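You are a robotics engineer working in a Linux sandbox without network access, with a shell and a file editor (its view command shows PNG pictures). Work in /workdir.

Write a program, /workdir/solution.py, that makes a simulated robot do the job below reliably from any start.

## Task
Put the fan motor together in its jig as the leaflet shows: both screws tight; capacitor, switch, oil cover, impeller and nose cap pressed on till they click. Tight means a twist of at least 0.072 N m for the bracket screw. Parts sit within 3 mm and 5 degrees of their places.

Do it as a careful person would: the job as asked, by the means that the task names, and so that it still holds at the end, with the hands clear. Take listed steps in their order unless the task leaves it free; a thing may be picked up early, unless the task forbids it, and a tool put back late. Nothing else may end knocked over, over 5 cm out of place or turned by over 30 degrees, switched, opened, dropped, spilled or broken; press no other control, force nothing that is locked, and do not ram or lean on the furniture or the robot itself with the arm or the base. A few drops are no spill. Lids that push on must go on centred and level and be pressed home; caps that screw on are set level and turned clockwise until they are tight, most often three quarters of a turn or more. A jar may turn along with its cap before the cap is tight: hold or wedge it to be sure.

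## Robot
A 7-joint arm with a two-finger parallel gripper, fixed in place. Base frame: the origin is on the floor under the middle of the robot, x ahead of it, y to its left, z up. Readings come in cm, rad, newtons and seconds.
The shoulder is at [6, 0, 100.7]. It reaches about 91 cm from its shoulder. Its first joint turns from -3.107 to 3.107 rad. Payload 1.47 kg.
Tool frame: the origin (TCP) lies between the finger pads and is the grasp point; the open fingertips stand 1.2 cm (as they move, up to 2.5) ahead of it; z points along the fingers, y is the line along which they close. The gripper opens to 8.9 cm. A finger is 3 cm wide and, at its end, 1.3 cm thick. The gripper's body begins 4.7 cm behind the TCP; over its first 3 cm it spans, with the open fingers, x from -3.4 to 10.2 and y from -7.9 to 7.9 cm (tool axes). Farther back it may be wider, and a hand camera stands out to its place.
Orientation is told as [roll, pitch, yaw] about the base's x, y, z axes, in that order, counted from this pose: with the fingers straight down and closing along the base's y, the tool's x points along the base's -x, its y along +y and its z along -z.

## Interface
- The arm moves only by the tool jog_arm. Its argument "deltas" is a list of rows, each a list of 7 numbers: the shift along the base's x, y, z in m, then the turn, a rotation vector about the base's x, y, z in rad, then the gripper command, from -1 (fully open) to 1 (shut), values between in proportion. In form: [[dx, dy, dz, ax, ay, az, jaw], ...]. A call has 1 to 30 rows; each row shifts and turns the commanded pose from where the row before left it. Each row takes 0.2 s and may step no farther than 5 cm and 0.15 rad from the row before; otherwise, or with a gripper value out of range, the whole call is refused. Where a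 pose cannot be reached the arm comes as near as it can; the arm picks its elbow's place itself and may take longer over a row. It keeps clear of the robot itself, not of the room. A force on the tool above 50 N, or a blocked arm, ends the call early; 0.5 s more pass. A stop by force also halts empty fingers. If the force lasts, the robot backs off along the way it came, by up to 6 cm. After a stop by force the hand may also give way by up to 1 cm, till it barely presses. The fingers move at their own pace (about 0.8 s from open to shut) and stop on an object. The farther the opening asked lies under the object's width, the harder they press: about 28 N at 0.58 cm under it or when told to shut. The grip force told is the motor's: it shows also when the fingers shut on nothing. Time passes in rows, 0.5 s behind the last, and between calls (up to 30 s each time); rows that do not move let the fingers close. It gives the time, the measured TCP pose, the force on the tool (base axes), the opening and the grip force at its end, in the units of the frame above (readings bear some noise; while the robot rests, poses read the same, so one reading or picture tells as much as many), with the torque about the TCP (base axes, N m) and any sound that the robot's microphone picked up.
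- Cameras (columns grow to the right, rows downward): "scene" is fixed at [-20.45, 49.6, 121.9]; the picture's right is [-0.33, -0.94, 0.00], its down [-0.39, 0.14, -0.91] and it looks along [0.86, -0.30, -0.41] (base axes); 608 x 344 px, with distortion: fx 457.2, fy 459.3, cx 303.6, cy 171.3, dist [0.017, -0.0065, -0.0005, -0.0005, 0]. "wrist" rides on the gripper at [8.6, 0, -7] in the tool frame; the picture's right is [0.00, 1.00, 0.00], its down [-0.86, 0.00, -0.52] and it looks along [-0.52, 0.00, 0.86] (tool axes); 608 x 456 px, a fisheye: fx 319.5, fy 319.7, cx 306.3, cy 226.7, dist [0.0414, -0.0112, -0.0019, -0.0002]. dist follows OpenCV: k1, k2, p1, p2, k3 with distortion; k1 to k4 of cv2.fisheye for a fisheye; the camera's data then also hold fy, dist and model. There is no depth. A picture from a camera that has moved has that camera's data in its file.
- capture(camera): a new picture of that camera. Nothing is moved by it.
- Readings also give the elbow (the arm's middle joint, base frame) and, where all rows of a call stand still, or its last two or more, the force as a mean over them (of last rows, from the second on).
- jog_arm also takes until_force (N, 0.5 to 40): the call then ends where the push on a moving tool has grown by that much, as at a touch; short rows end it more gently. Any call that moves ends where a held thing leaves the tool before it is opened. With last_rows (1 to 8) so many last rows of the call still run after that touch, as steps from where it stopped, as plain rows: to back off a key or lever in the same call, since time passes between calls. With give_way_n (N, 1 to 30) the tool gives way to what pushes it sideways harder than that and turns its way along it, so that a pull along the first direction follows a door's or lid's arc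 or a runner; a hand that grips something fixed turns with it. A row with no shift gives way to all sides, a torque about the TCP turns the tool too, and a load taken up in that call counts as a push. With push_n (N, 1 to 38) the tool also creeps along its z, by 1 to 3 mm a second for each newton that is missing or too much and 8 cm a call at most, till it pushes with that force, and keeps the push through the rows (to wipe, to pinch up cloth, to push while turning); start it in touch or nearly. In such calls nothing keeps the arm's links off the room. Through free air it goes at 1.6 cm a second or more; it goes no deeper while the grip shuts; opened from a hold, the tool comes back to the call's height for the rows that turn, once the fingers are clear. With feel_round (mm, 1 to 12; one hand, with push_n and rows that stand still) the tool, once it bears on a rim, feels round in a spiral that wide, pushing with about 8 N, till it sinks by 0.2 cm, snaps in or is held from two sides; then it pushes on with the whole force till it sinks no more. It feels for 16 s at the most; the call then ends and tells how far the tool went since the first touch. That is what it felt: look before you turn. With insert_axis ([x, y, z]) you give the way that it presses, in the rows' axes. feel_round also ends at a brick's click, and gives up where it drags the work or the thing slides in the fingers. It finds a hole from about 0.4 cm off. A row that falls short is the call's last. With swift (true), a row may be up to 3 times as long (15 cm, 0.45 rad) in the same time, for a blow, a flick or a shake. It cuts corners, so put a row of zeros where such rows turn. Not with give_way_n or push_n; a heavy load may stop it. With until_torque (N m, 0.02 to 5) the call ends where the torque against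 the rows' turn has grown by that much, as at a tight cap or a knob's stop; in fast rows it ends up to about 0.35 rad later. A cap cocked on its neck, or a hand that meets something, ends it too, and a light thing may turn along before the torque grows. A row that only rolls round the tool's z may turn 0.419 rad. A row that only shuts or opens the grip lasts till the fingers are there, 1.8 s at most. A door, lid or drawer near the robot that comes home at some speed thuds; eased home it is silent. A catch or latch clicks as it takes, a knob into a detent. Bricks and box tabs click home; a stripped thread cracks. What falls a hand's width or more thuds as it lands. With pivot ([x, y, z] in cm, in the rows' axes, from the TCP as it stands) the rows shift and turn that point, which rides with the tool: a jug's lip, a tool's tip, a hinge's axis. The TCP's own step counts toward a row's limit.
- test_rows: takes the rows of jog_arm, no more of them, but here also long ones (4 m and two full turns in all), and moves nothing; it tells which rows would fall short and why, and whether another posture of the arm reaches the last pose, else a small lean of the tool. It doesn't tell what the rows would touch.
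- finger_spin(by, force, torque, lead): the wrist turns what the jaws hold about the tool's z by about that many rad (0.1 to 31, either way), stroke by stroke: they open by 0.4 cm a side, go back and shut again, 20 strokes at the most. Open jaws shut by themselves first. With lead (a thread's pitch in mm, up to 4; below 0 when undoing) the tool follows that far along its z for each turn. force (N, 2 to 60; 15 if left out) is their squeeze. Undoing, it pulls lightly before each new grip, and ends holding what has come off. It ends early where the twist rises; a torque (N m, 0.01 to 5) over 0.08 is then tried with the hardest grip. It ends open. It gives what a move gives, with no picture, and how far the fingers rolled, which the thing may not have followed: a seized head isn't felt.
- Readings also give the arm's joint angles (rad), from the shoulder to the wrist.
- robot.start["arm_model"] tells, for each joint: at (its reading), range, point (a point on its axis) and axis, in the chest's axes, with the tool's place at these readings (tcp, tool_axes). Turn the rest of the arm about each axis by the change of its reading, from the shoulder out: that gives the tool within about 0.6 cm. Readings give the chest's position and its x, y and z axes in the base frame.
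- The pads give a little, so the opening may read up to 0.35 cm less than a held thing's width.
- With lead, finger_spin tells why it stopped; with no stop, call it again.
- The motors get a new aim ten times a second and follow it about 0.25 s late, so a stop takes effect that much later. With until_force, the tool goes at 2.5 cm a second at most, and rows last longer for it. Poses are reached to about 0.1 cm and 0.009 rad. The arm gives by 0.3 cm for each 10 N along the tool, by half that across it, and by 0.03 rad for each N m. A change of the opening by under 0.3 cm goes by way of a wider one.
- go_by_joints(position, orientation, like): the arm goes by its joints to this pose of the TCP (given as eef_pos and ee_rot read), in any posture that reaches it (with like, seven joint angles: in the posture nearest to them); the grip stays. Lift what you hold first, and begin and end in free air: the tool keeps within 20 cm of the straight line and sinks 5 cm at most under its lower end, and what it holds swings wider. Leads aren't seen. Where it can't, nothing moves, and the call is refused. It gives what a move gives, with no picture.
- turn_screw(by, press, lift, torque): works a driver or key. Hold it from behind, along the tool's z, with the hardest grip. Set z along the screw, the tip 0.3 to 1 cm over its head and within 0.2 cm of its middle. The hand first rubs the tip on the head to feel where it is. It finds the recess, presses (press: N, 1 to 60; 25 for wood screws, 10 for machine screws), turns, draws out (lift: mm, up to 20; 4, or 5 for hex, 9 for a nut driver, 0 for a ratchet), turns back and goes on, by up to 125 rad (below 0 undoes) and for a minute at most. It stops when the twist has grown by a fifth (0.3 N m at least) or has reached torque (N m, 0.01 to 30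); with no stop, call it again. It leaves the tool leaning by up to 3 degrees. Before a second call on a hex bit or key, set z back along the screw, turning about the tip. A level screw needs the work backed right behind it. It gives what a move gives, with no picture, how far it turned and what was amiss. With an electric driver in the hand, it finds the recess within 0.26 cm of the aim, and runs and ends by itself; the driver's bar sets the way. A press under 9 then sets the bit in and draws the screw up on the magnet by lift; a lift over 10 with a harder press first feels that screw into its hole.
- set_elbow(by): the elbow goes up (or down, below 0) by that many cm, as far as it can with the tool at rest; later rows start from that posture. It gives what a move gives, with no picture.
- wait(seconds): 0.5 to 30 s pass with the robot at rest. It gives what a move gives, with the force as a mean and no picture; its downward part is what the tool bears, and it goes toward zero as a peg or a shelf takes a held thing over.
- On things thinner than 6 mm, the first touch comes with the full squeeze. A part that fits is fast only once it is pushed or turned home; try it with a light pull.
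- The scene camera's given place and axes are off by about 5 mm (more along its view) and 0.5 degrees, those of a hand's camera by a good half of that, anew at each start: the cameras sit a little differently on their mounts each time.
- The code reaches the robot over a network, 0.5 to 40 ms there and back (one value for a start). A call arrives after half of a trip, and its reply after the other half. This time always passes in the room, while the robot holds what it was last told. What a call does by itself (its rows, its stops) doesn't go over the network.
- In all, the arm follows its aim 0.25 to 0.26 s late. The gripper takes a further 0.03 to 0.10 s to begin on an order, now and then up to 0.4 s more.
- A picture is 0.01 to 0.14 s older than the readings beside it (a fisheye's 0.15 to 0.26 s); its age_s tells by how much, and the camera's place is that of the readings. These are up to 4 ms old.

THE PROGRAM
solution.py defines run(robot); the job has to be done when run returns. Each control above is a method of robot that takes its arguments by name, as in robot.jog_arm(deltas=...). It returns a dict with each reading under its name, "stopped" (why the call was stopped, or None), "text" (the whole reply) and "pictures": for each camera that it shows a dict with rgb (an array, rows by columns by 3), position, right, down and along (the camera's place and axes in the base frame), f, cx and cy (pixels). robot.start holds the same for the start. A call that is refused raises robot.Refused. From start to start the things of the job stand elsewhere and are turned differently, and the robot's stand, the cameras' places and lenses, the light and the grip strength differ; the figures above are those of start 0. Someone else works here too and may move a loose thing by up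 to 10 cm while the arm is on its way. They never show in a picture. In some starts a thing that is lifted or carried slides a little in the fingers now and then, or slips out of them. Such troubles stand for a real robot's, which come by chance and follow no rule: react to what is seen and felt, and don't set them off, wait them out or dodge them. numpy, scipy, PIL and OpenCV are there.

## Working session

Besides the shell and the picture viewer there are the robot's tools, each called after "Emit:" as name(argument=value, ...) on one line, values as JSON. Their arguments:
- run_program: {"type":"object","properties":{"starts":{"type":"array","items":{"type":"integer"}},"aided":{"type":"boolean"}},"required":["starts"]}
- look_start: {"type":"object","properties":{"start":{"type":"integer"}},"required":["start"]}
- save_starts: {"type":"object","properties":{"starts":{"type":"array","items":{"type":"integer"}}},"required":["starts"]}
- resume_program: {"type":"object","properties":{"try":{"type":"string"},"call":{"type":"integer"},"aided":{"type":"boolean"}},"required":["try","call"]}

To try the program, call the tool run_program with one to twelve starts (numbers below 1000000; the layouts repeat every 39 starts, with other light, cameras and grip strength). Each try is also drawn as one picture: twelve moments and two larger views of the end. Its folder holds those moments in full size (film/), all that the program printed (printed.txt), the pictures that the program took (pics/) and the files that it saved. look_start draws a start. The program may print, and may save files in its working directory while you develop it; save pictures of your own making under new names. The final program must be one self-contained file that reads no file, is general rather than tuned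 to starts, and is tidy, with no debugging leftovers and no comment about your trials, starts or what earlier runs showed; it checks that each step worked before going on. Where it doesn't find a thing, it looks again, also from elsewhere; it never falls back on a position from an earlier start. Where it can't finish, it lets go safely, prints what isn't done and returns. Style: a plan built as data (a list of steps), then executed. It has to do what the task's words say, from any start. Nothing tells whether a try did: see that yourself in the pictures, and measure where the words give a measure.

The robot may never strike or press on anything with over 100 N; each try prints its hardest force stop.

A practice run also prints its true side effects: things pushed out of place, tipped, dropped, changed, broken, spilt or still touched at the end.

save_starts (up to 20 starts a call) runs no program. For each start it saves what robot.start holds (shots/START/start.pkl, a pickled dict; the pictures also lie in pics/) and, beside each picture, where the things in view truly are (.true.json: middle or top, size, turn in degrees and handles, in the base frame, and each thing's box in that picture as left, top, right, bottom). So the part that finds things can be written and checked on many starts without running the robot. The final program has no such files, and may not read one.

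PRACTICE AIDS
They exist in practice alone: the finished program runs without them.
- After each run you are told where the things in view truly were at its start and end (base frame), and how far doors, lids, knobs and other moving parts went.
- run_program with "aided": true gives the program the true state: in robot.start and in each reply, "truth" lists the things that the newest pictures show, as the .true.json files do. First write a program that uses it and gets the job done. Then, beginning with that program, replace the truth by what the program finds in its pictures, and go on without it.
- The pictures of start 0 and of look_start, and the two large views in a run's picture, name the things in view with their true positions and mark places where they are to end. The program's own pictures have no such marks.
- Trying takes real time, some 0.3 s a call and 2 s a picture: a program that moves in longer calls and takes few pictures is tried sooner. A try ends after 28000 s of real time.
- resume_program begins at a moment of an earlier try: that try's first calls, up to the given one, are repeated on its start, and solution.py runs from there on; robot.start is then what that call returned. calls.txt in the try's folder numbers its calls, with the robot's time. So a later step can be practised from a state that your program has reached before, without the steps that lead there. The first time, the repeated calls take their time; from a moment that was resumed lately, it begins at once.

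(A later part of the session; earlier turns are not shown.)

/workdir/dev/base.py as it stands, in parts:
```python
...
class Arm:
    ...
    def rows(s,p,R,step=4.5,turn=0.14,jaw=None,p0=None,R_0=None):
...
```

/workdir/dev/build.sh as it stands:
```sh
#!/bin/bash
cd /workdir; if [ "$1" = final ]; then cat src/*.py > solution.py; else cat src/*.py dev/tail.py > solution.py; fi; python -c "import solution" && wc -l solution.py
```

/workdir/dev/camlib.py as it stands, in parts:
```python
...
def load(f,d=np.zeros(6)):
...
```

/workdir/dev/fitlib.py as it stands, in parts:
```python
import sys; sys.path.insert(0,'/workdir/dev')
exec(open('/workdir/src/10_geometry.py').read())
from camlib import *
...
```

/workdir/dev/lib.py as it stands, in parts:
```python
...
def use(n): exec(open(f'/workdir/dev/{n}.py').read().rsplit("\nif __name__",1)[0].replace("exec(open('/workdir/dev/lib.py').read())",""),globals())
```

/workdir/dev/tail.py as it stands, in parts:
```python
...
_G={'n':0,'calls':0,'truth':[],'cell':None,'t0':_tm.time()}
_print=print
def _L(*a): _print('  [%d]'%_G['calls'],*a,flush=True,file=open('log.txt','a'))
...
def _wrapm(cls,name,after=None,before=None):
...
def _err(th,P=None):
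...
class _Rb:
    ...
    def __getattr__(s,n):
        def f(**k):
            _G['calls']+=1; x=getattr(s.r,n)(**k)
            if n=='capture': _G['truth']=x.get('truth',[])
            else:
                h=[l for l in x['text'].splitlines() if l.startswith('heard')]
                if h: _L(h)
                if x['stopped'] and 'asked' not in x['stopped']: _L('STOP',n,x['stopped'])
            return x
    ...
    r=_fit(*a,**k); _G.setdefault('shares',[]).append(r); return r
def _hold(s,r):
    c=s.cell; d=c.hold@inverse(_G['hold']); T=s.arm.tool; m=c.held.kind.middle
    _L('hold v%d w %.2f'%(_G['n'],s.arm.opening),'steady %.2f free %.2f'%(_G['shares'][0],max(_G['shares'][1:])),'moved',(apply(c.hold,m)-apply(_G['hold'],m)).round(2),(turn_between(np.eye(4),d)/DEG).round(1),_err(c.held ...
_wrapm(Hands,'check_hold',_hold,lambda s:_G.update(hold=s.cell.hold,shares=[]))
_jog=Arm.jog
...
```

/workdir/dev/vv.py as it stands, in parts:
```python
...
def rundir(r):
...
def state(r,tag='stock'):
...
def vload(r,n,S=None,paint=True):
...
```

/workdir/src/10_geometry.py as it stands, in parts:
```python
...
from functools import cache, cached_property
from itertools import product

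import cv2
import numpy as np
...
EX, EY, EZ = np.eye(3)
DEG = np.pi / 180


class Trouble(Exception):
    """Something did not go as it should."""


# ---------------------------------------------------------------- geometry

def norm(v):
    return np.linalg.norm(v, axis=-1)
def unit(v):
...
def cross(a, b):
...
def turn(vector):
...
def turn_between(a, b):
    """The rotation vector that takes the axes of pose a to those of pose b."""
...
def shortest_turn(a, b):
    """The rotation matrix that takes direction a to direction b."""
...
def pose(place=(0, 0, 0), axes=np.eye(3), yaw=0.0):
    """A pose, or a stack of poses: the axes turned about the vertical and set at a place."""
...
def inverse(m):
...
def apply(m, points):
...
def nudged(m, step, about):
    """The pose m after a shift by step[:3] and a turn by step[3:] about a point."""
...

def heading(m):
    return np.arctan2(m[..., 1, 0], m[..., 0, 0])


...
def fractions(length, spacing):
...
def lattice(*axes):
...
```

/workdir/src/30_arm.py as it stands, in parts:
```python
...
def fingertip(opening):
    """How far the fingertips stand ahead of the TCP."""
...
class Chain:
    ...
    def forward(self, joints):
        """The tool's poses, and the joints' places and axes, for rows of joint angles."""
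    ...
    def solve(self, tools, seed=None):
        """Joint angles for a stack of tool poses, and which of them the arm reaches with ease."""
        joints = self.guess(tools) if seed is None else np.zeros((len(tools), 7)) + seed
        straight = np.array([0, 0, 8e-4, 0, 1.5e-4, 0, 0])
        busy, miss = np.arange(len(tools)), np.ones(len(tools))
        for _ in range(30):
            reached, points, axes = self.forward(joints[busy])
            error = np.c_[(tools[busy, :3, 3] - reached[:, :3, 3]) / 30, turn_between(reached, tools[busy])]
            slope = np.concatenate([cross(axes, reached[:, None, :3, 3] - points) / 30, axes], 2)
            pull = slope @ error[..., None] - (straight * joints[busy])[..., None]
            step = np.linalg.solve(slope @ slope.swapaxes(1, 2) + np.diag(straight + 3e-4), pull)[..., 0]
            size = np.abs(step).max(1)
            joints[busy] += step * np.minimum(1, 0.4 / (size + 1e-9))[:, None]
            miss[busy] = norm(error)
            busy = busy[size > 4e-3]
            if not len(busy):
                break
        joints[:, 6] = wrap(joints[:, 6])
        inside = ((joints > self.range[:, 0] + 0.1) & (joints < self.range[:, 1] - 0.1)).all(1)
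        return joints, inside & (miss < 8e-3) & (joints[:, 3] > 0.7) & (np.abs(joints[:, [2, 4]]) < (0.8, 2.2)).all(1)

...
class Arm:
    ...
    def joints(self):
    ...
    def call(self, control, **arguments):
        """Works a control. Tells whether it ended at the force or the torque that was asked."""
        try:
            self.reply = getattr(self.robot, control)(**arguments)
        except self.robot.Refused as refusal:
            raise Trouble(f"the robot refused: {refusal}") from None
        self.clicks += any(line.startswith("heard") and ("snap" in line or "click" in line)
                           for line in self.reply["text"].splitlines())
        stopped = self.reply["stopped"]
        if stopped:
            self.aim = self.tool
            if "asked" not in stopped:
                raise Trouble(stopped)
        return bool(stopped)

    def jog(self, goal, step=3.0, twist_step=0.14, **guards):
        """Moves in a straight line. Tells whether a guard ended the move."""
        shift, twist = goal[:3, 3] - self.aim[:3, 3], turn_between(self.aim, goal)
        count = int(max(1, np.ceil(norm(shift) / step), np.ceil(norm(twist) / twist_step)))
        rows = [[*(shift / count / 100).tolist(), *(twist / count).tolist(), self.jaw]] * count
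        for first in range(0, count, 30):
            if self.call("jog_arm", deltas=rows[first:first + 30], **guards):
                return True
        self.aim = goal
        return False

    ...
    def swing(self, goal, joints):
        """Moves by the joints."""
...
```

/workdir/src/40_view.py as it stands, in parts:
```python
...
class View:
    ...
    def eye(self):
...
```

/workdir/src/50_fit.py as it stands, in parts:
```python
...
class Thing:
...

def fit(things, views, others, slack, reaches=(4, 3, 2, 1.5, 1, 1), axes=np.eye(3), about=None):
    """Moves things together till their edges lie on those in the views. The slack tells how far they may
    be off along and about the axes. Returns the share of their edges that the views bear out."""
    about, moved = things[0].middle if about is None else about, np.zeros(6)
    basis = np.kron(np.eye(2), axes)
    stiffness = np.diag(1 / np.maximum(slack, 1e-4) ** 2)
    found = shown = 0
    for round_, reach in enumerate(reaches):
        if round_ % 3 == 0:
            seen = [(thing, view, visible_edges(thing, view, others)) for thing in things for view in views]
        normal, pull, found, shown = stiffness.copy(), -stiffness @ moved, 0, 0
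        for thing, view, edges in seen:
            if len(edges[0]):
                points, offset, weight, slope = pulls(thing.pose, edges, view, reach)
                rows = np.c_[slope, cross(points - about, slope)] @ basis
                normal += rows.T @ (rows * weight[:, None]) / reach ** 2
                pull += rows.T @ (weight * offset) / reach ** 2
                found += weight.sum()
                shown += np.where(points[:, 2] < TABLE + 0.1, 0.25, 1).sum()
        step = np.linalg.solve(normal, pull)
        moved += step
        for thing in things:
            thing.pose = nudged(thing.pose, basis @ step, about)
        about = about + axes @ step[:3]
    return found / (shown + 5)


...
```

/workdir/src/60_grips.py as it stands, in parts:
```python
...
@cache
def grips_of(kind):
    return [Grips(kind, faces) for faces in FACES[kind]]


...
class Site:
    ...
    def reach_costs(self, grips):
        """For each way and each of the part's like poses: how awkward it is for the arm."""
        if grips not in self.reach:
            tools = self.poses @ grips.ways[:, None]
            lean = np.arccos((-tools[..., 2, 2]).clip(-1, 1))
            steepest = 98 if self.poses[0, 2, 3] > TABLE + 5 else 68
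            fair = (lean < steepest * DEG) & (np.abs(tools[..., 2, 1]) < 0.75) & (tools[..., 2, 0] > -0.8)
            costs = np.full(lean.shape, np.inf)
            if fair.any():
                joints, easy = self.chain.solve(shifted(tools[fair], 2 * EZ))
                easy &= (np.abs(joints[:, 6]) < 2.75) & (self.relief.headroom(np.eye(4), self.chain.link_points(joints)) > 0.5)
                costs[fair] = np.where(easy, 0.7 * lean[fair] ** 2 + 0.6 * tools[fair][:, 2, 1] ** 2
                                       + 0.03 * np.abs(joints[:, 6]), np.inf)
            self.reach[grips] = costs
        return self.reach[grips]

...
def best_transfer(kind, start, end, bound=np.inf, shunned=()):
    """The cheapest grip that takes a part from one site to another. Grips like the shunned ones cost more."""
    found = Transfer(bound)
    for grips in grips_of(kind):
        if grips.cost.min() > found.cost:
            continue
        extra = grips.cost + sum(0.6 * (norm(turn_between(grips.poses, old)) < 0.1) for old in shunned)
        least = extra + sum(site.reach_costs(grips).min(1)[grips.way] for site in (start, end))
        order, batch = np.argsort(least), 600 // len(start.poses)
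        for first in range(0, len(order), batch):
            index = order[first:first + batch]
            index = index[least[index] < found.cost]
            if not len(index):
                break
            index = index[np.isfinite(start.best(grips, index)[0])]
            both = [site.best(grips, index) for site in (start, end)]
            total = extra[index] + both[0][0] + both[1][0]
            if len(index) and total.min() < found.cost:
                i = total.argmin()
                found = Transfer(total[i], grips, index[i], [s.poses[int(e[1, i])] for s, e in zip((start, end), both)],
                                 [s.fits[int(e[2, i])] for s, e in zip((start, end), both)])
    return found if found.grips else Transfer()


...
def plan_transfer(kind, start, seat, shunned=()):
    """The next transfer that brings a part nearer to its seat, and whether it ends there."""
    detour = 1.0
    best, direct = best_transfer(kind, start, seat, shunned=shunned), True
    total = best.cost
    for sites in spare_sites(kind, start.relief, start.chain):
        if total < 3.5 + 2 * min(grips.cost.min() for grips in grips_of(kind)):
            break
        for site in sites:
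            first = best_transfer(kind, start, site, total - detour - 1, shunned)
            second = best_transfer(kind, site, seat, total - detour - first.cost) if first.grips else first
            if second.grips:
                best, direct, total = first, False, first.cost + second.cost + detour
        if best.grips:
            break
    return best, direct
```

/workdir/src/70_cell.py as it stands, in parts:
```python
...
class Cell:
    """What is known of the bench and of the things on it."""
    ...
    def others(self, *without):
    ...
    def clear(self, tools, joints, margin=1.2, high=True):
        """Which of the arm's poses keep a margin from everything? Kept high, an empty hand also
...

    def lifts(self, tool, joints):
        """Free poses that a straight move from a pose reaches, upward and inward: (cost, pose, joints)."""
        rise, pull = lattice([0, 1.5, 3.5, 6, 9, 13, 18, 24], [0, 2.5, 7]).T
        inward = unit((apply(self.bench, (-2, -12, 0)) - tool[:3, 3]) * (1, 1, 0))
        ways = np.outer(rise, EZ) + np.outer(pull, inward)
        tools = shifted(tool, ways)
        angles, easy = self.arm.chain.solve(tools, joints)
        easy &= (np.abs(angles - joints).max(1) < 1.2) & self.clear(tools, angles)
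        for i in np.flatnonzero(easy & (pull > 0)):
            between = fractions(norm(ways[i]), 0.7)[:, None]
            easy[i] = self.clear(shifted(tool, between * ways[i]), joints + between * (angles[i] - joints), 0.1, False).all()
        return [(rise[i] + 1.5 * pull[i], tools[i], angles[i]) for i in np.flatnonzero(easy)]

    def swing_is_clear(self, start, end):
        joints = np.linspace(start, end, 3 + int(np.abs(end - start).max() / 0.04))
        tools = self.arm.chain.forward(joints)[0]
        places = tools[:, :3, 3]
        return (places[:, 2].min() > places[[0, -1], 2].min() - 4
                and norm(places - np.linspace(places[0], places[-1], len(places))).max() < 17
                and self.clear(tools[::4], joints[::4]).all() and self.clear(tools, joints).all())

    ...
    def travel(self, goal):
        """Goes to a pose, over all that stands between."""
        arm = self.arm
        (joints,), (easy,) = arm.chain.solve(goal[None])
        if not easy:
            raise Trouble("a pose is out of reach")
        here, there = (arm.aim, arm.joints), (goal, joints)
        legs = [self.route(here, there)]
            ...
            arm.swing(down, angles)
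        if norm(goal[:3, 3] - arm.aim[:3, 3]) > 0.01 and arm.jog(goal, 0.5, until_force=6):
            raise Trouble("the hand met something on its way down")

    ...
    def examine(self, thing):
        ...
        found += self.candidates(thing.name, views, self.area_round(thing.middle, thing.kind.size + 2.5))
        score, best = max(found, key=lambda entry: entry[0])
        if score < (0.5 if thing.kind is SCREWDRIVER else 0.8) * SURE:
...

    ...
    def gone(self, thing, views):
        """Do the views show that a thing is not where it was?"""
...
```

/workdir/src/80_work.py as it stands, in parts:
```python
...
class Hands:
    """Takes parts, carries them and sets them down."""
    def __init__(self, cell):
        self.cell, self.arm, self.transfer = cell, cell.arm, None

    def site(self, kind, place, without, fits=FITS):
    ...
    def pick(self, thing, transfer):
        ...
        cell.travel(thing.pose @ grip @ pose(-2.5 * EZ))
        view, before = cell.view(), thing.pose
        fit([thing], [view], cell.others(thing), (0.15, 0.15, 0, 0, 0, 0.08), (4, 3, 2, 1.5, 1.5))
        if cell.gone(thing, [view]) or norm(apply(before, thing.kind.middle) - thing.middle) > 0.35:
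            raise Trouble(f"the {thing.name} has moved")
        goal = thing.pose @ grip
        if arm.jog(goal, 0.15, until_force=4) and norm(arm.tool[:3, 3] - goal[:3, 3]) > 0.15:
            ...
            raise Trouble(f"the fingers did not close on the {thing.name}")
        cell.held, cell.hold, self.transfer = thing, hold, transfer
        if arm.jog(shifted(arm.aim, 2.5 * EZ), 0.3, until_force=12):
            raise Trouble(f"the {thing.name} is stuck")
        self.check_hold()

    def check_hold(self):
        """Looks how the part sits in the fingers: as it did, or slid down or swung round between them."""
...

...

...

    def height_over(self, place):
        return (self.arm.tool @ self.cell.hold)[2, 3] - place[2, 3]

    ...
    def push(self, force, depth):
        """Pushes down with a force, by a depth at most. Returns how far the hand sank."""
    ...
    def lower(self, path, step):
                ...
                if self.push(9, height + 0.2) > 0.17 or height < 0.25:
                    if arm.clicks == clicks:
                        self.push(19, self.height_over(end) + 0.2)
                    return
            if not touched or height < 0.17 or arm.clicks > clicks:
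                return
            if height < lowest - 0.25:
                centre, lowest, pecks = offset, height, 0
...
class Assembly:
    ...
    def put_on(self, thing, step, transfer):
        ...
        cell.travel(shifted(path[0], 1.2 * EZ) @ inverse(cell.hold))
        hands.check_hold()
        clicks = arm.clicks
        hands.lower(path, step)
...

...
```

View /workdir/tmp/b.png

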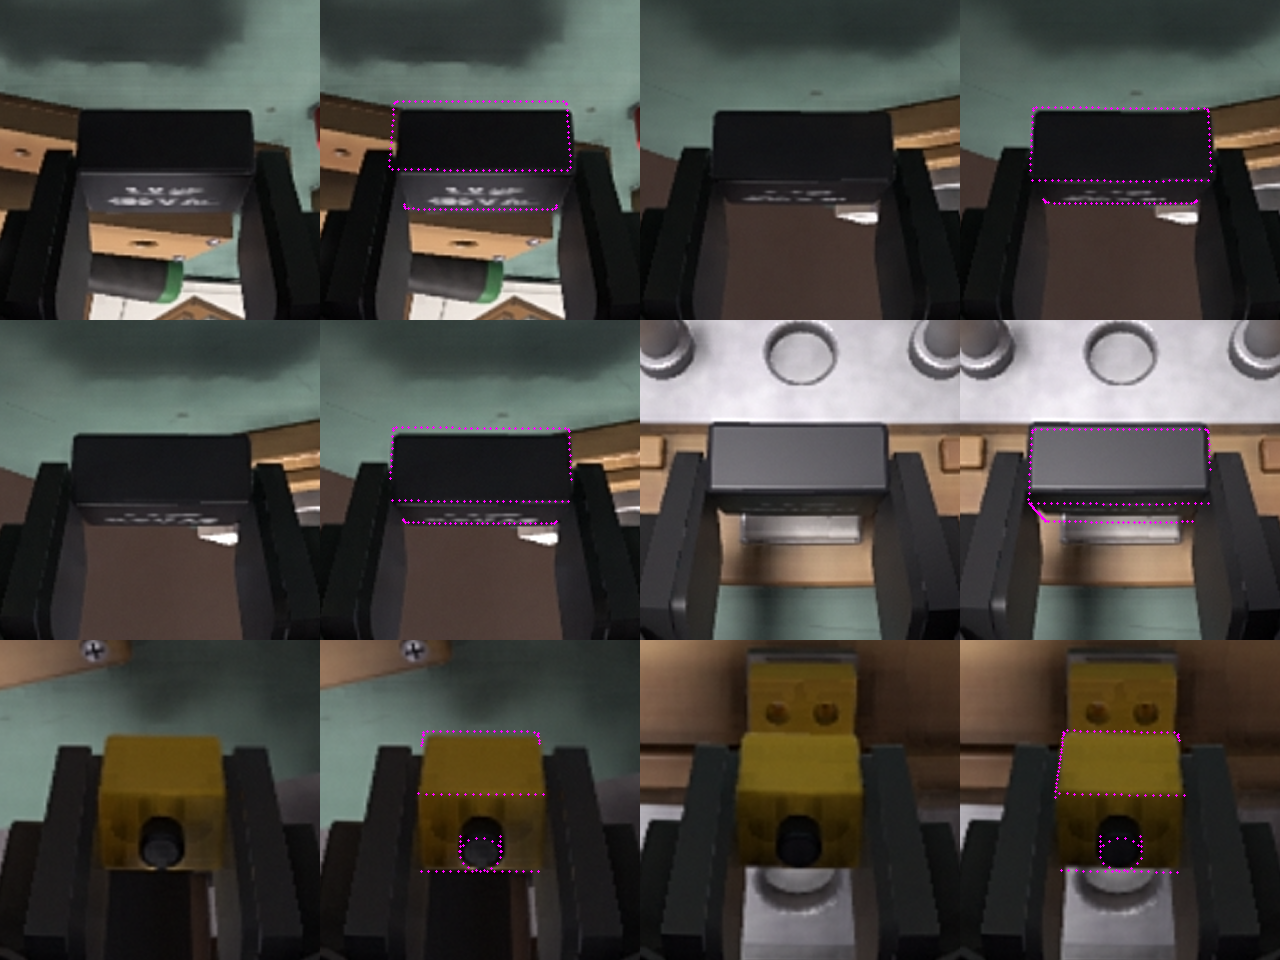

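```bash
cd /workdir && python - <<'EOF'
p='/workdir/src/50_fit.py'; s=open(p).read()
s=s.replace('''axes=np.eye(3), about=None):
    """Moves things together till their edges lie on those in the views. The slack tells how far they may
    be off along and about the axes. Returns the share of their edges that the views bear out."""''','''axes=np.eye(3), about=None, worth=np.inf):
    """Moves things together till their edges lie on those in the views. The slack tells how far they may
    be off along and about the axes; a view is worth so many separate readings at most.
    Returns the share of their edges that the views bear out."""''')
s=s.replace('''                normal += rows.T @ (rows * weight[:, None]) / reach ** 2
                pull += rows.T @ (weight * offset) / reach ** 2
                found''','''                counted = weight / (reach ** 2 + 2 * weight.sum() / worth)
                normal += rows.T @ (rows * counted[:, None])
                pull += rows.T @ (counted * offset)
                found''')
open(p,'w').write(s)

p='/workdir/src/80_work.py'; s=open(p).read()
a=s.index('    def check_hold'); b=s.index('    def height_over')
s=s[:a]+'''    def check_hold(self, doubt=0.05):
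        """Looks how the part sits in the fingers: as it did, or slid down between them, or swung round."""
        cell, view = self.cell, self.cell.view()
        thing, tool = cell.held, self.arm.tool
        pinch, across = apply(tool, EZ * (fingertip(self.arm.opening) - 0.5)), tool[:3, 1]

        def tried(slack, down=-EZ, slide=0.0, twist=0.0):
            down = unit(down - across * (down @ across))
            trial = Thing(thing.name, thing.kind, nudged(tool @ cell.hold, np.r_[down * slide, twist * across], pinch))
            axes = np.c_[cross(across, down), across, down]
            return fit([trial], [view], cell.others(), slack, (6, 5, 4, 3, 3, 3), axes, pinch, 6), trial.pose

        steady = tried((doubt, 0.05, 0.01, 0, 0, 0.015))
        slid = max((tried((0.03, 0.05, 0.3, 0, 0, 0.015), down, slide)
                    for down in (-EZ, tool[:3, :3] @ self.down) for slide in (0.3, 0.7, 1.1)), key=first)
        swung = max((tried((0.1, 0.05, 0.3, 0.01, 0.2, 0.03), -EZ, *start)
                     for start in product((0, 0.5), (-0.5, -0.2, 0.2, 0.5))), key=first)
        share, place = slid if slid[0] > 1.25 * steady[0] else steady
        firm = share > max(0.25, 0.6 * swung[0]) and self.arm.opening > 0.12
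        cell.hold, self.down = inverse(tool) @ (place if firm else swung[1]), -tool[2, :3]
        return firm

'''+s[b:]
s=s.replace('''        self.cell, self.arm, self.transfer = cell, cell.arm, None
''','''        self.cell, self.arm = cell, cell.arm
        self.transfer, self.down = None, EZ     # how the part was taken, and which way was down in the tool's axes
''')
s=s.replace('''        view, before = cell.view(), thing.pose
        fit([thing], [view], cell.others(thing), (0.15, 0.15, 0, 0, 0, 0.08), (4, 3, 2, 1.5, 1.5))
        if cell.gone(thing, [view]) or norm(apply(before, thing.kind.middle) - thing.middle) > 0.35:
            raise Trouble(f"the {thing.name} has moved")
''','''        view = cell.view()
        share = fit([thing], [view], cell.others(thing), (0.04, 0.04, 0, 0, 0, 0.02), (5, 4, 3, 3), worth=6)
        if cell.gone(thing, [view]) or share < 0.15:
            raise Trouble(f"the {thing.name} has moved")
''')
s=s.replace('''        cell.held, cell.hold, self.transfer = thing, hold, transfer
''','''        cell.held, cell.hold, self.transfer, self.down = thing, hold, transfer, -arm.tool[2, :3]
''')
s=s.replace('''is stuck")
        self.check_hold()
''','''is stuck")
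        self.check_hold(0.2 if fit_.aside else 0.05)
''')
s=s.replace('''        hands.check_hold()
        clicks''','''        if not hands.check_hold():
            raise Trouble(f"the {thing.name} does not sit in the fingers as it should")
        clicks''')
s=s.replace('''                    if arm.clicks == clicks:
                        self.push(19, self.height_over(end) + 0.2)
                    return
''','''                    if arm.clicks == clicks:
                        self.push(20, self.height_over(end) + 0.4)
                    if arm.clicks > clicks or step.shaft is not None:
                        return
                    break
''')
s=s.replace('key=lambda entry: entry[0]','key=first')
open(p,'w').write(s)

p='/workdir/src/10_geometry.py'; s=open(p).read()
s=s.replace('from itertools import product\n','from itertools import product\nfrom operator import itemgetter\n').replace('DEG = np.pi / 180\n','DEG = np.pi / 180\nfirst = itemgetter(0)\n')
s=s.replace('''def heading(m):''','''def between(a, b, shares):
    """Poses on the straight way from pose a to pose b."""
    return pose(a[:3, 3] + np.outer(shares, b[:3, 3] - a[:3, 3]), turn(np.outer(shares, turn_between(a, b))) @ a[:3, :3])


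def heading(m):''')
open(p,'w').write(s)

p='/workdir/src/30_arm.py'; s=open(p).read()
s=s.replace('for first in range(0, count, 30):','for row in range(0, count, 30):').replace('rows[first:first + 30]','rows[row:row + 30]')
a=s.index('    def swing'); b=s.index('    def grip')
s=s[:a]+'''    def swing(self, goal, joints, halvings=2):
        """Moves by the joints; where the robot finds no way, by halves, and at last in straight lines."""
        angles = Rotation.from_matrix(goal[:3, :3] @ self.READINGS).as_euler("xyz")
        try:
            self.call("go_by_joints", position=goal[:3, 3].tolist(), orientation=angles.tolist(), like=joints.tolist())
            self.aim = goal
        except NoWay:
            way = np.linspace(self.joints, joints, 3 if halvings else 5)[1:]
            for tool, posture in zip([*self.chain.forward(way[:-1])[0], goal], way):
                if halvings:
                    self.swing(tool, posture, halvings - 1)
                else:
                    self.jog(tool, 2.0)

'''+s[b:]
s=s.replace('raise Trouble(f"the robot refused','raise NoWay(f"the robot refused')
s=s.replace('''(joints[:, 3] > 0.7) &''','''(np.abs(joints[:, 3] - 1.84) < 1.14) &''')
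open(p,'w').write(s)
p='/workdir/src/10_geometry.py'; s=open(p).read()
s=s.replace('''    """Something did not go as it should."""
''','''    """Something did not go as it should."""


class NoWay(Trouble):
    """The robot refused a move."""
''')
open(p,'w').write(s)

p='/workdir/src/60_grips.py'; s=open(p).read()
s=s.replace('''                                       + 0.03 * np.abs(joints[:, 6]), np.inf)''','''                                       + 0.03 * np.abs(joints[:, 6]) + 2 * (joints[:, 3] - 2.7).clip(0), np.inf)''')
s=s.replace('for first in range(0, len(order), batch):\n            index = order[first:first + batch]','for row in range(0, len(order), batch):\n            index = order[row:row + batch]')
s=s.replace('''            first = best_transfer(kind, start, site, total - detour - 1, shunned)
            second = best_transfer(kind, site, seat, total - detour - first.cost) if first.grips else first
            if second.grips:
                best, direct, total = first, False, first.cost + second.cost + detour''','''            there = best_transfer(kind, start, site, total - detour - 1, shunned)
            onward = best_transfer(kind, site, seat, total - detour - there.cost) if there.grips else there
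            if onward.grips:
                best, direct, total = there, False, there.cost + onward.cost + detour''')
open(p,'w').write(s)

p='/workdir/src/70_cell.py'; s=open(p).read()
a=s.index('    def lifts'); b=s.index('    def swing_is_clear')
s=s[:a]+'''    def lifts(self, tool, joints):
        """Free poses that a straight move from a pose reaches, upward, inward and more upright: (cost, pose, joints)."""
        lean = turn_between(np.eye(3), shortest_turn(tool[:3, 2], -EZ))
        rise, pull, right = lattice([0, 1.5, 3.5, 6, 9, 13, 18, 24], [0, 2.5, 7], [0, 0.5][:1 + (norm(lean) > 0.5)]).T
        inward = unit((apply(self.bench, (-2, -12, 0)) - tool[:3, 3]) * (1, 1, 0))
        tools = pose(tool[:3, 3] + np.outer(rise, EZ) + np.outer(pull, inward), turn(np.outer(right, lean)) @ tool[:3, :3])
        angles, easy = self.arm.chain.solve(tools, joints)
        easy &= (np.abs(angles - joints).max(1) < 1.2) & self.clear(tools, angles)
        for i in np.flatnonzero(easy & (pull + right > 0)):
            shares = fractions(rise[i] + pull[i] + 10 * right[i], 0.7)
            easy[i] = self.clear(between(tool, tools[i], shares), joints + np.outer(shares, angles[i] - joints), 0.1, False).all()
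        return [(rise[i] + 1.5 * pull[i] + 16 * right[i], tools[i], angles[i]) for i in np.flatnonzero(easy)]

'''+s[b:]
s=s.replace('key=lambda entry: entry[0]','key=first')
s=s.replace("        if norm(goal[:3, 3] - arm.aim[:3, 3]) > 0.01 and arm.jog(goal, 0.5, until_force=6):","        if not np.allclose(goal, arm.aim) and arm.jog(goal, 0.5, until_force=6):")
open(p,'w').write(s)

p='/workdir/dev/tail.py'; s=open(p).read()
s=s.replace("""'steady %.2f free %.2f'%(_G['shares'][0],max(_G['shares'][1:]))""","""r,'steady %.2f slid %.2f swung %.2f'%(_G['shares'][0],max(_G['shares'][1:7]),max(_G['shares'][7:]))""")
s=s.replace("def _hold(s,r):","def _hold(s,r,*a):").replace("_wrapm(Hands,'check_hold',_hold,lambda s:_G.update(hold=s.cell.hold,shares=[]))","_wrapm(Hands,'check_hold',_hold,lambda s,*a:(_L('last look %.2f'%_G['shares'][-1]) if a else 0,_G.update(hold=s.cell.hold,shares=[])))")
s=s.replace("""            _G['calls']+=1; x=getattr(s.r,n)(**k)
""","""            try: x=getattr(s.r,n)(**k); _G['calls']+=1
            except s.r.Refused as e: _L('REFUSED',n,e,_G['cell'].arm.joints.round(2),_G['cell'].arm.tool[:3,3],{a:np.round(b,2) for a,b in k.items() if a!='deltas'}); raise
""")
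open(p,'w').write(s)
EOF
cat > dev/hold.py <<'EOF'
exec(open('/workdir/dev/lib.py').read()); use('vv')
exec(open('/workdir/dev/tail.py').read().split('class _Rb')[0])
class O: pass
_f=fit; sh=[]
def fit(*a,**k):
    r=_f(*a,**k); sh.append(r); return r
for r in sys.argv[1:]:
    r=rundir(r); S=state(r); hold=None; last=None
    for f in sorted(glob.glob(r+'/v*.pkl')):
        n=int(f[-7:-4]); D=pickle.load(open(f,'rb'))
        if not D['held']: last=None; continue
        v,D=vload(r,n,S); c=Cell.__new__(Cell); c.arm=O(); c.arm.tool=D['tool']; c.arm.opening=D['opening']; c.things=D['T']; c.held=D['T'][D['held']]; c.view=lambda:v
        if last is None: h=Hands(c); hold=D['hold']; h.down=-D['tool'][2,:3]
        c.hold=hold; h.cell=c; h.arm=c.arm; last=n; _G['truth']=D['truth']; sh.clear(); e0=_err(c.held,D['tool']@hold); ok=h.check_hold(); m=c.held.kind.middle
        _print(r[-10:],n,D['held'],ok,'%.2f %.2f %.2f'%(sh[0],max(sh[1:7]),max(sh[7:])),(apply(c.hold,m)-apply(hold,m)).round(2),e0[5:],'->',_err(c.held,D['tool']@c.hold)[5:]); hold=c.hold
EOF
python dev/hold.py 031 033 034_start18 034_start3
```

```text
31_start18 19 foot bracket True 0.74 0.72 0.45 [-0.    0.01 -0.  ] 0.1 truth-est [ 0.08 -0.06 -0.05] tilt 0 -> 0.1 truth-est [ 0.09 -0.05 -0.05] tilt 0
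31_start18 20 foot bracket True 0.73 0.72 0.43 [ 0.04 -0.01  0.  ] 0.1 truth-est [ 0.06  0.14 -0.05] tilt 0 -> 0.1 truth-est [ 0.03  0.1  -0.05] tilt 0
31_start18 26 switch True 0.63 0.62 0.68 [-0.02 -0.    0.  ] 12.1 truth-est [-0.01 -0.02 -0.07] tilt 11 -> 12.1 truth-est [ 0.01 -0.02 -0.07] tilt 11
31_start18 27 switch True 0.68 0.69 0.69 [ 0.02 -0.02  0.  ] 2.2 truth-est [-0.03  0.07 -0.09] tilt 3 -> 2.2 truth-est [-0.04  0.04 -0.09] tilt 3
33_start18 4 foot bracket True 0.71 0.70 0.46 [ 0.01  0.02 -0.  ] 0.1 truth-est [ 0.1  -0.13 -0.04] tilt 0 -> 0.1 truth-est [ 0.1  -0.1  -0.04] tilt 0
33_start18 5 foot bracket True 0.77 0.76 0.47 [0.03 0.   0.  ] 0.2 truth-est [ 0.06  0.1  -0.01] tilt 0 -> 0.2 truth-est [ 0.03  0.09 -0.01] tilt 0
33_start18 11 switch True 0.65 0.63 0.68 [-0.01  0.01  0.  ] 11.7 truth-est [ 0.02 -0.   -0.04] tilt 11 -> 11.7 truth-est [ 0.03  0.01 -0.04] tilt 11
33_start18 12 switch True 0.73 0.70 0.75 [-0.01 -0.01 -0.  ] 2.6 truth-est [-0.03  0.04 -0.05] tilt 3 -> 2.6 truth-est [-0.02  0.04 -0.05] tilt 3
34_start18 19 foot bracket True 0.74 0.72 0.44 [ 0.02  0.02 -0.  ] 0.5 truth-est [ 0.16 -0.14 -0.  ] tilt 0 -> 0.5 truth-est [ 0.15 -0.11 -0.  ] tilt 0
34_start18 20 foot bracket True 0.73 0.71 0.44 [ 0.03  0.01 -0.  ] 0.1 truth-est [ 0.12  0.14 -0.03] tilt 0 -> 0.1 truth-est [ 0.09  0.13 -0.03] tilt 0
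34_start18 26 switch True 0.63 0.64 0.71 [-0.01  0.01  0.  ] 10.3 truth-est [ 0.07 -0.02 -0.04] tilt 12 -> 10.3 truth-est [ 0.07 -0.   -0.04] tilt 12
34_start18 27 switch True 0.68 0.71 0.72 [ 0.02 -0.    0.  ] 0.2 truth-est [0.02 0.03 0.01] tilt 2 -> 0.2 truth-est [0.01 0.01 0.01] tilt 2
34_start18 33 capacitor True 0.48 0.43 0.74 [-0.04  0.04  0.02] 90.0 truth-est [-0.04 -0.04  0.04] tilt 90 -> 90.0 truth-est [-0.02 -0.09  0.04] tilt 90
34_start18 34 capacitor True 0.65 0.42 0.69 [-0.02  0.01  0.01] 90.1 truth-est [-0.1   0.14 -0.04] tilt 90 -> 90.1 truth-est [-0.11  0.16 -0.04] tilt 90
34_start18 38 capacitor True 0.61 0.57 0.65 [-0.01  0.02  0.01] 90.0 truth-est [-0.    0.18  0.02] tilt 90 -> 90.0 truth-est [-0.02  0.19  0.02] tilt 90
34_start18 39 capacitor True 0.69 0.63 0.68 [-0.  0.  0.] 90.0 truth-est [-0.07  0.12 -0.01] tilt 90 -> 90.0 truth-est [-0.07  0.12 -0.01] tilt 90
34_start18 43 capacitor True 0.61 0.36 0.72 [-0.01  0.01  0.01] 89.9 truth-est [ 0.02  0.06 -0.03] tilt 90 -> 89.9 truth-est [ 0.01  0.07 -0.03] tilt 90
34_start18 44 capacitor True 0.67 0.55 0.78 [ 0.03 -0.01  0.03] 1.3 truth-est [-0.01  0.03  0.06] tilt 1 -> 1.3 truth-est [-0.03 -0.    0.06] tilt 1
034_start3 21 foot bracket True 0.82 0.81 0.47 [-0.    0.01 -0.  ] 0.1 truth-est [-0.08  0.07 -0.05] tilt 0 -> 0.1 truth-est [-0.09  0.06 -0.05] tilt 0
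034_start3 22 foot bracket True 0.70 0.69 0.44 [-0.04 -0.02 -0.  ] 0.2 truth-est [ 0.06  0.05 -0.05] tilt 0 -> 0.2 truth-est [ 0.1   0.07 -0.05] tilt 0
034_start3 28 switch True 0.35 0.35 0.56 [ 0.03 -0.01  0.03] 90.0 truth-est [ 0.27 -0.14  0.  ] tilt 90 -> 90.0 truth-est [ 0.23 -0.11  0.  ] tilt 90
```

```bash
cd /workdir && dev/build.sh
```

```text
2049 solution.py
```

Emit:
run_program(starts=[18,3,5,7], aided=true)

```text
start 18: the program ran to its end; ended at 486 s after 320 calls; force stops 0; side effects: none; picture: runs/035_start18/film.png
truly, at the start (base frame, cm): motor foot bracket middle [29.8, 40.5, 76.8], turned -119.0 degrees; plain bush middle [52.4, 14.1, 74.8], turned -53.0 degrees; wound stator middle [44.3, 51.0, 75.8], turned 159.0 degrees; rotor middle [62.5, 12.7, 79.3], turned 164.0 degrees; shaft spacer middle [52.7, 23.5, 74.5], turned -167.0 degrees; motor top bracket middle [35.5, 56.5, 74.6], turned -133.0 degrees; flanged bush middle [49.4, 18.5, 74.8], turned 32.0 degrees; run capacitor middle [56.3, 18.2, 74.7], turned -21.0 degrees; bracket screw middle [45.0, 38.2, 76.2], turned 4.0 degrees; speed switch middle [45.2, 20.7, 75.6], turned -58.0 degrees; oil cover middle [69.2, 16.1, 74.6], turned -5.0 degrees; fan impeller middle [55.7, 44.0, 75.1], turned -45.0 degrees; nose cap middle [58.3, 8.8, 75.0], turned -78.0 degrees; green cross screwdriver middle [70.0, 30.9, 75.5], turned -53.0 degrees; leaflet middle [69.9, 55.8, 87.3], turned -45.0 degrees; protection card middle [29.2, 62.7, 76.3], turned -45.0 degrees
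truly, at the end (base frame, cm): motor foot bracket middle [45.3, 31.3, 78.0], turned -45.0 degrees; plain bush middle [52.4, 14.1, 74.8], turned -53.0 degrees; wound stator middle [44.3, 51.0, 75.8], turned 159.0 degrees; rotor middle [62.5, 12.7, 79.3], turned 164.0 degrees; shaft spacer middle [52.7, 23.5, 74.5], turned -167.0 degrees; motor top bracket middle [35.1, 57.9, 74.6], turned -133.0 degrees; flanged bush middle [49.4, 18.5, 74.8], turned 32.0 degrees; run capacitor middle [35.8, 40.1, 74.7], turned -164.0 degrees; bracket screw middle [45.0, 38.2, 76.2], turned 4.0 degrees; bracket screw middle [72.8, 19.2, 75.0], turned -68.0 degrees; speed switch middle [48.6, 34.4, 77.3], turned -45.0 degrees; oil cover middle [69.2, 16.1, 74.6], turned -5.0 degrees; fan impeller middle [55.7, 44.0, 75.1], turned -45.0 degrees; nose cap middle [58.3, 8.8, 75.0], turned -78.0 degrees; green cross screwdriver middle [70.0, 30.9, 75.5], turned -53.0 degrees; protection card middle [29.2, 62.7, 76.3], turned -45.0 degrees
capacitor: the capacitor does not go in
capacitor: the hand met something on its way down
capacitor: the hand met something on its way down
capacitor: the hand met something on its way down
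capacitor: the hand met something on its way down
capacitor: the hand met something on its way down
capacitor: the hand met something on its way down
Stopped: the hand met something on its way down. Not done: capacitor, plain bush, stator, rotor, spacer, top bracket, first screw, second screw, flanged bush, oil cover, impeller, nose cap.

start 3: the program ran to its end; ended at 211 s after 111 calls; force stops 0; side effects: none; picture: runs/035_start3/film.png
truly, at the start (base frame, cm): motor foot bracket middle [17.2, 47.7, 76.8], turned 44.0 degrees; plain bush middle [29.6, 41.0, 74.8], turned -93.0 degrees; wound stator middle [32.5, 52.1, 75.8], turned -18.0 degrees; rotor middle [47.1, 28.0, 79.3], turned 175.0 degrees; shaft spacer middle [46.1, 13.2, 74.5], turned 61.0 degrees; motor top bracket middle [38.8, 58.9, 74.6], turned 121.0 degrees; flanged bush middle [55.9, 13.9, 74.8], turned 103.0 degrees; run capacitor middle [51.7, 33.0, 74.7], turned 50.0 degrees; bracket screw middle [45.1, 51.7, 75.0], turned 1.0 degrees; speed switch middle [48.4, 18.5, 74.7], turned 45.0 degrees; oil cover middle [66.8, 21.5, 74.6], turned -51.0 degrees; fan impeller middle [48.7, 44.0, 75.1], turned -45.0 degrees; nose cap middle [41.8, 15.9, 75.0], turned 18.0 degrees; green cross screwdriver middle [64.5, 31.6, 75.5], turned -45.0 degrees; leaflet middle [63.8, 53.8, 87.3], turned -46.0 degrees
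truly, at the end (base frame, cm): motor foot bracket middle [38.2, 31.2, 78.0], turned -45.0 degrees; plain bush middle [29.6, 41.0, 74.8], turned -93.0 degrees; wound stator middle [32.5, 52.1, 75.8], turned -18.0 degrees; rotor middle [47.1, 28.0, 79.3], turned 175.0 degrees; shaft spacer middle [46.1, 13.2, 74.5], turned 61.0 degrees; motor top bracket middle [38.8, 58.9, 74.6], turned 121.0 degrees; flanged bush middle [55.9, 13.9, 74.8], turned 103.0 degrees; run capacitor middle [51.7, 33.0, 74.7], turned 50.0 degrees; bracket screw middle [45.1, 51.7, 75.0], turned 1.0 degrees; bracket screw middle [62.1, 14.0, 75.0], turned 152.0 degrees; speed switch middle [47.4, 17.2, 74.7], turned 45.0 degrees; oil cover middle [66.8, 21.5, 74.6], turned -51.0 degrees; fan impeller middle [48.7, 44.0, 75.1], turned -45.0 degrees; nose cap middle [41.8, 15.9, 75.0], turned 18.0 degrees; green cross screwdriver middle [64.5, 31.6, 75.5], turned -45.0 degrees; protection card middle [22.2, 62.7, 76.3], turned -45.0 degrees
switch: a pose is out of reach
switch: there is no free way to a pose
switch: there is no free way to a pose
switch: there is no free way to a pose
switch: there is no free way to a pose
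switch: there is no free way to a pose
switch: there is no free way to a pose
Stopped: there is no free way to a pose. Not done: switch, capacitor, plain bush, stator, rotor, spacer, top bracket, first screw, second screw, flanged bush, oil cover, impeller, nose cap.

start 5: the program ran to its end; ended at 1981 s after 1159 calls; force stops 0; side effects: none; picture: runs/035_start5/film.png
truly, at the start (base frame, cm): motor foot bracket middle [36.2, 35.8, 76.8], turned -49.0 degrees; plain bush middle [53.7, 12.3, 74.8], turned -79.0 degrees; wound stator middle [29.3, 48.1, 75.8], turned 45.0 degrees; rotor middle [39.7, 24.1, 79.3], turned 42.0 degrees; motor top bracket middle [43.6, 48.9, 74.6], turned 109.0 degrees; flanged bush middle [68.3, 10.3, 74.8], turned 12.0 degrees; run capacitor middle [72.9, 25.4, 74.7], turned 155.0 degrees; bracket screw middle [57.3, 3.8, 75.0], turned 131.0 degrees; speed switch middle [63.1, 7.4, 74.7], turned -130.0 degrees; oil cover middle [49.7, 15.2, 74.6], turned -140.0 degrees; fan impeller middle [56.6, 42.0, 75.1], turned -39.0 degrees; nose cap middle [57.0, 18.5, 75.0], turned -22.0 degrees
truly, at the end (base frame, cm): motor foot bracket middle [48.9, 27.6, 78.0], turned -46.0 degrees; wound stator middle [48.8, 27.5, 78.3], turned -46.0 degrees; motor top bracket middle [48.9, 27.5, 80.9], turned -45.0 degrees; run capacitor middle [45.6, 24.4, 77.5], turned 134.0 degrees; bracket screw middle [46.0, 30.4, 81.0], turned 81.0 degrees; speed switch middle [52.1, 30.7, 77.4], turned 134.0 degrees; oil cover middle [48.9, 27.5, 82.2], turned -151.0 degrees; fan impeller middle [49.4, 26.9, 84.1], turned -44.0 degrees; nose cap middle [48.8, 27.4, 86.3], turned 83.0 degrees; green cross screwdriver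 middle [73.6, 28.7, 75.5], turned -44.0 degrees; protection card middle [32.8, 59.2, 76.3], turned -45.0 degrees; leaflet middle [74.5, 50.7, 87.3], turned -45.0 degrees; yellow link bar middle [22.3, 55.5, 74.8], turned -45.0 degrees; blade fuse middle [36.6, 63.1, 76.1], turned -45.0 degrees; blue link bar middle [15.9, 52.0, 74.8], turned -45.0 degrees
second screw: the fingers lost the second screw

start 7: the program ran to its end; ended at 454 s after 333 calls; force stops 0; side effects: none; picture: runs/035_start7/film.png
truly, at the start (base frame, cm): motor foot bracket middle [17.0, 42.3, 76.8], turned 168.0 degrees; plain bush middle [40.9, 7.7, 74.8], turned -103.0 degrees; wound stator middle [32.6, 46.6, 75.8], turned -42.0 degrees; rotor middle [28.8, 21.8, 79.3], turned -121.0 degrees; shaft spacer middle [62.3, 14.5, 74.5], turned -59.0 degrees; motor top bracket middle [36.3, 54.5, 74.6], turned 120.0 degrees; flanged bush middle [37.5, 11.9, 74.8], turned 10.0 degrees; run capacitor middle [55.8, 12.7, 74.7], turned -95.0 degrees; bracket screw middle [41.9, 13.7, 75.0], turned 162.0 degrees; bracket screw middle [35.1, 11.8, 75.0], turned -103.0 degrees; speed switch middle [47.7, 7.7, 74.7], turned 44.0 degrees; oil cover middle [44.0, 17.7, 74.6], turned -160.0 degrees; fan impeller middle [45.1, 40.5, 75.1], turned -45.0 degrees; nose cap middle [27.6, 34.9, 75.0], turned -117.0 degrees; green cross screwdriver middle [58.5, 28.6, 75.5], turned -44.0 degrees
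truly, at the end (base frame, cm): motor foot bracket middle [34.7, 27.6, 78.0], turned -45.0 degrees; plain bush middle [40.9, 7.7, 74.8], turned -103.0 degrees; wound stator middle [32.6, 46.6, 75.8], turned -42.0 degrees; rotor middle [28.8, 21.8, 79.3], turned -121.0 degrees; shaft spacer middle [62.3, 14.5, 74.5], turned -59.0 degrees; motor top bracket middle [36.3, 54.5, 74.6], turned 120.0 degrees; flanged bush middle [37.5, 11.9, 74.8], turned 10.0 degrees; run capacitor middle [55.8, 12.7, 74.7], turned -95.0 degrees; bracket screw middle [41.9, 13.7, 75.0], turned 162.0 degrees; bracket screw middle [35.1, 11.8, 75.0], turned -103.0 degrees; speed switch middle [36.5, 29.6, 76.9], turned 135.0 degrees; oil cover middle [44.0, 17.7, 74.6], turned -160.0 degrees; fan impeller middle [45.1, 40.5, 75.1], turned -45.0 degrees; nose cap middle [27.6, 34.9, 75.0], turned -117.0 degrees; green cross screwdriver middle [58.5, 28.6, 75.5], turned -44.0 degrees; protection card middle [18.6, 59.2, 76.3], turned -45.0 degrees
foot bracket: the foot bracket does not go in
switch: the switch does not go in
switch: there is no free way to a pose
switch: there is no free way to a pose
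switch: there is no free way to a pose
switch: there is no free way to a pose
switch: there is no free way to a pose
switch: there is no free way to a pose
Stopped: there is no free way to a pose. Not done: switch, capacitor, plain bush, stator, rotor, spacer, top bracket, first screw, second screw, flanged bush, oil cover, impeller, nose cap.
```

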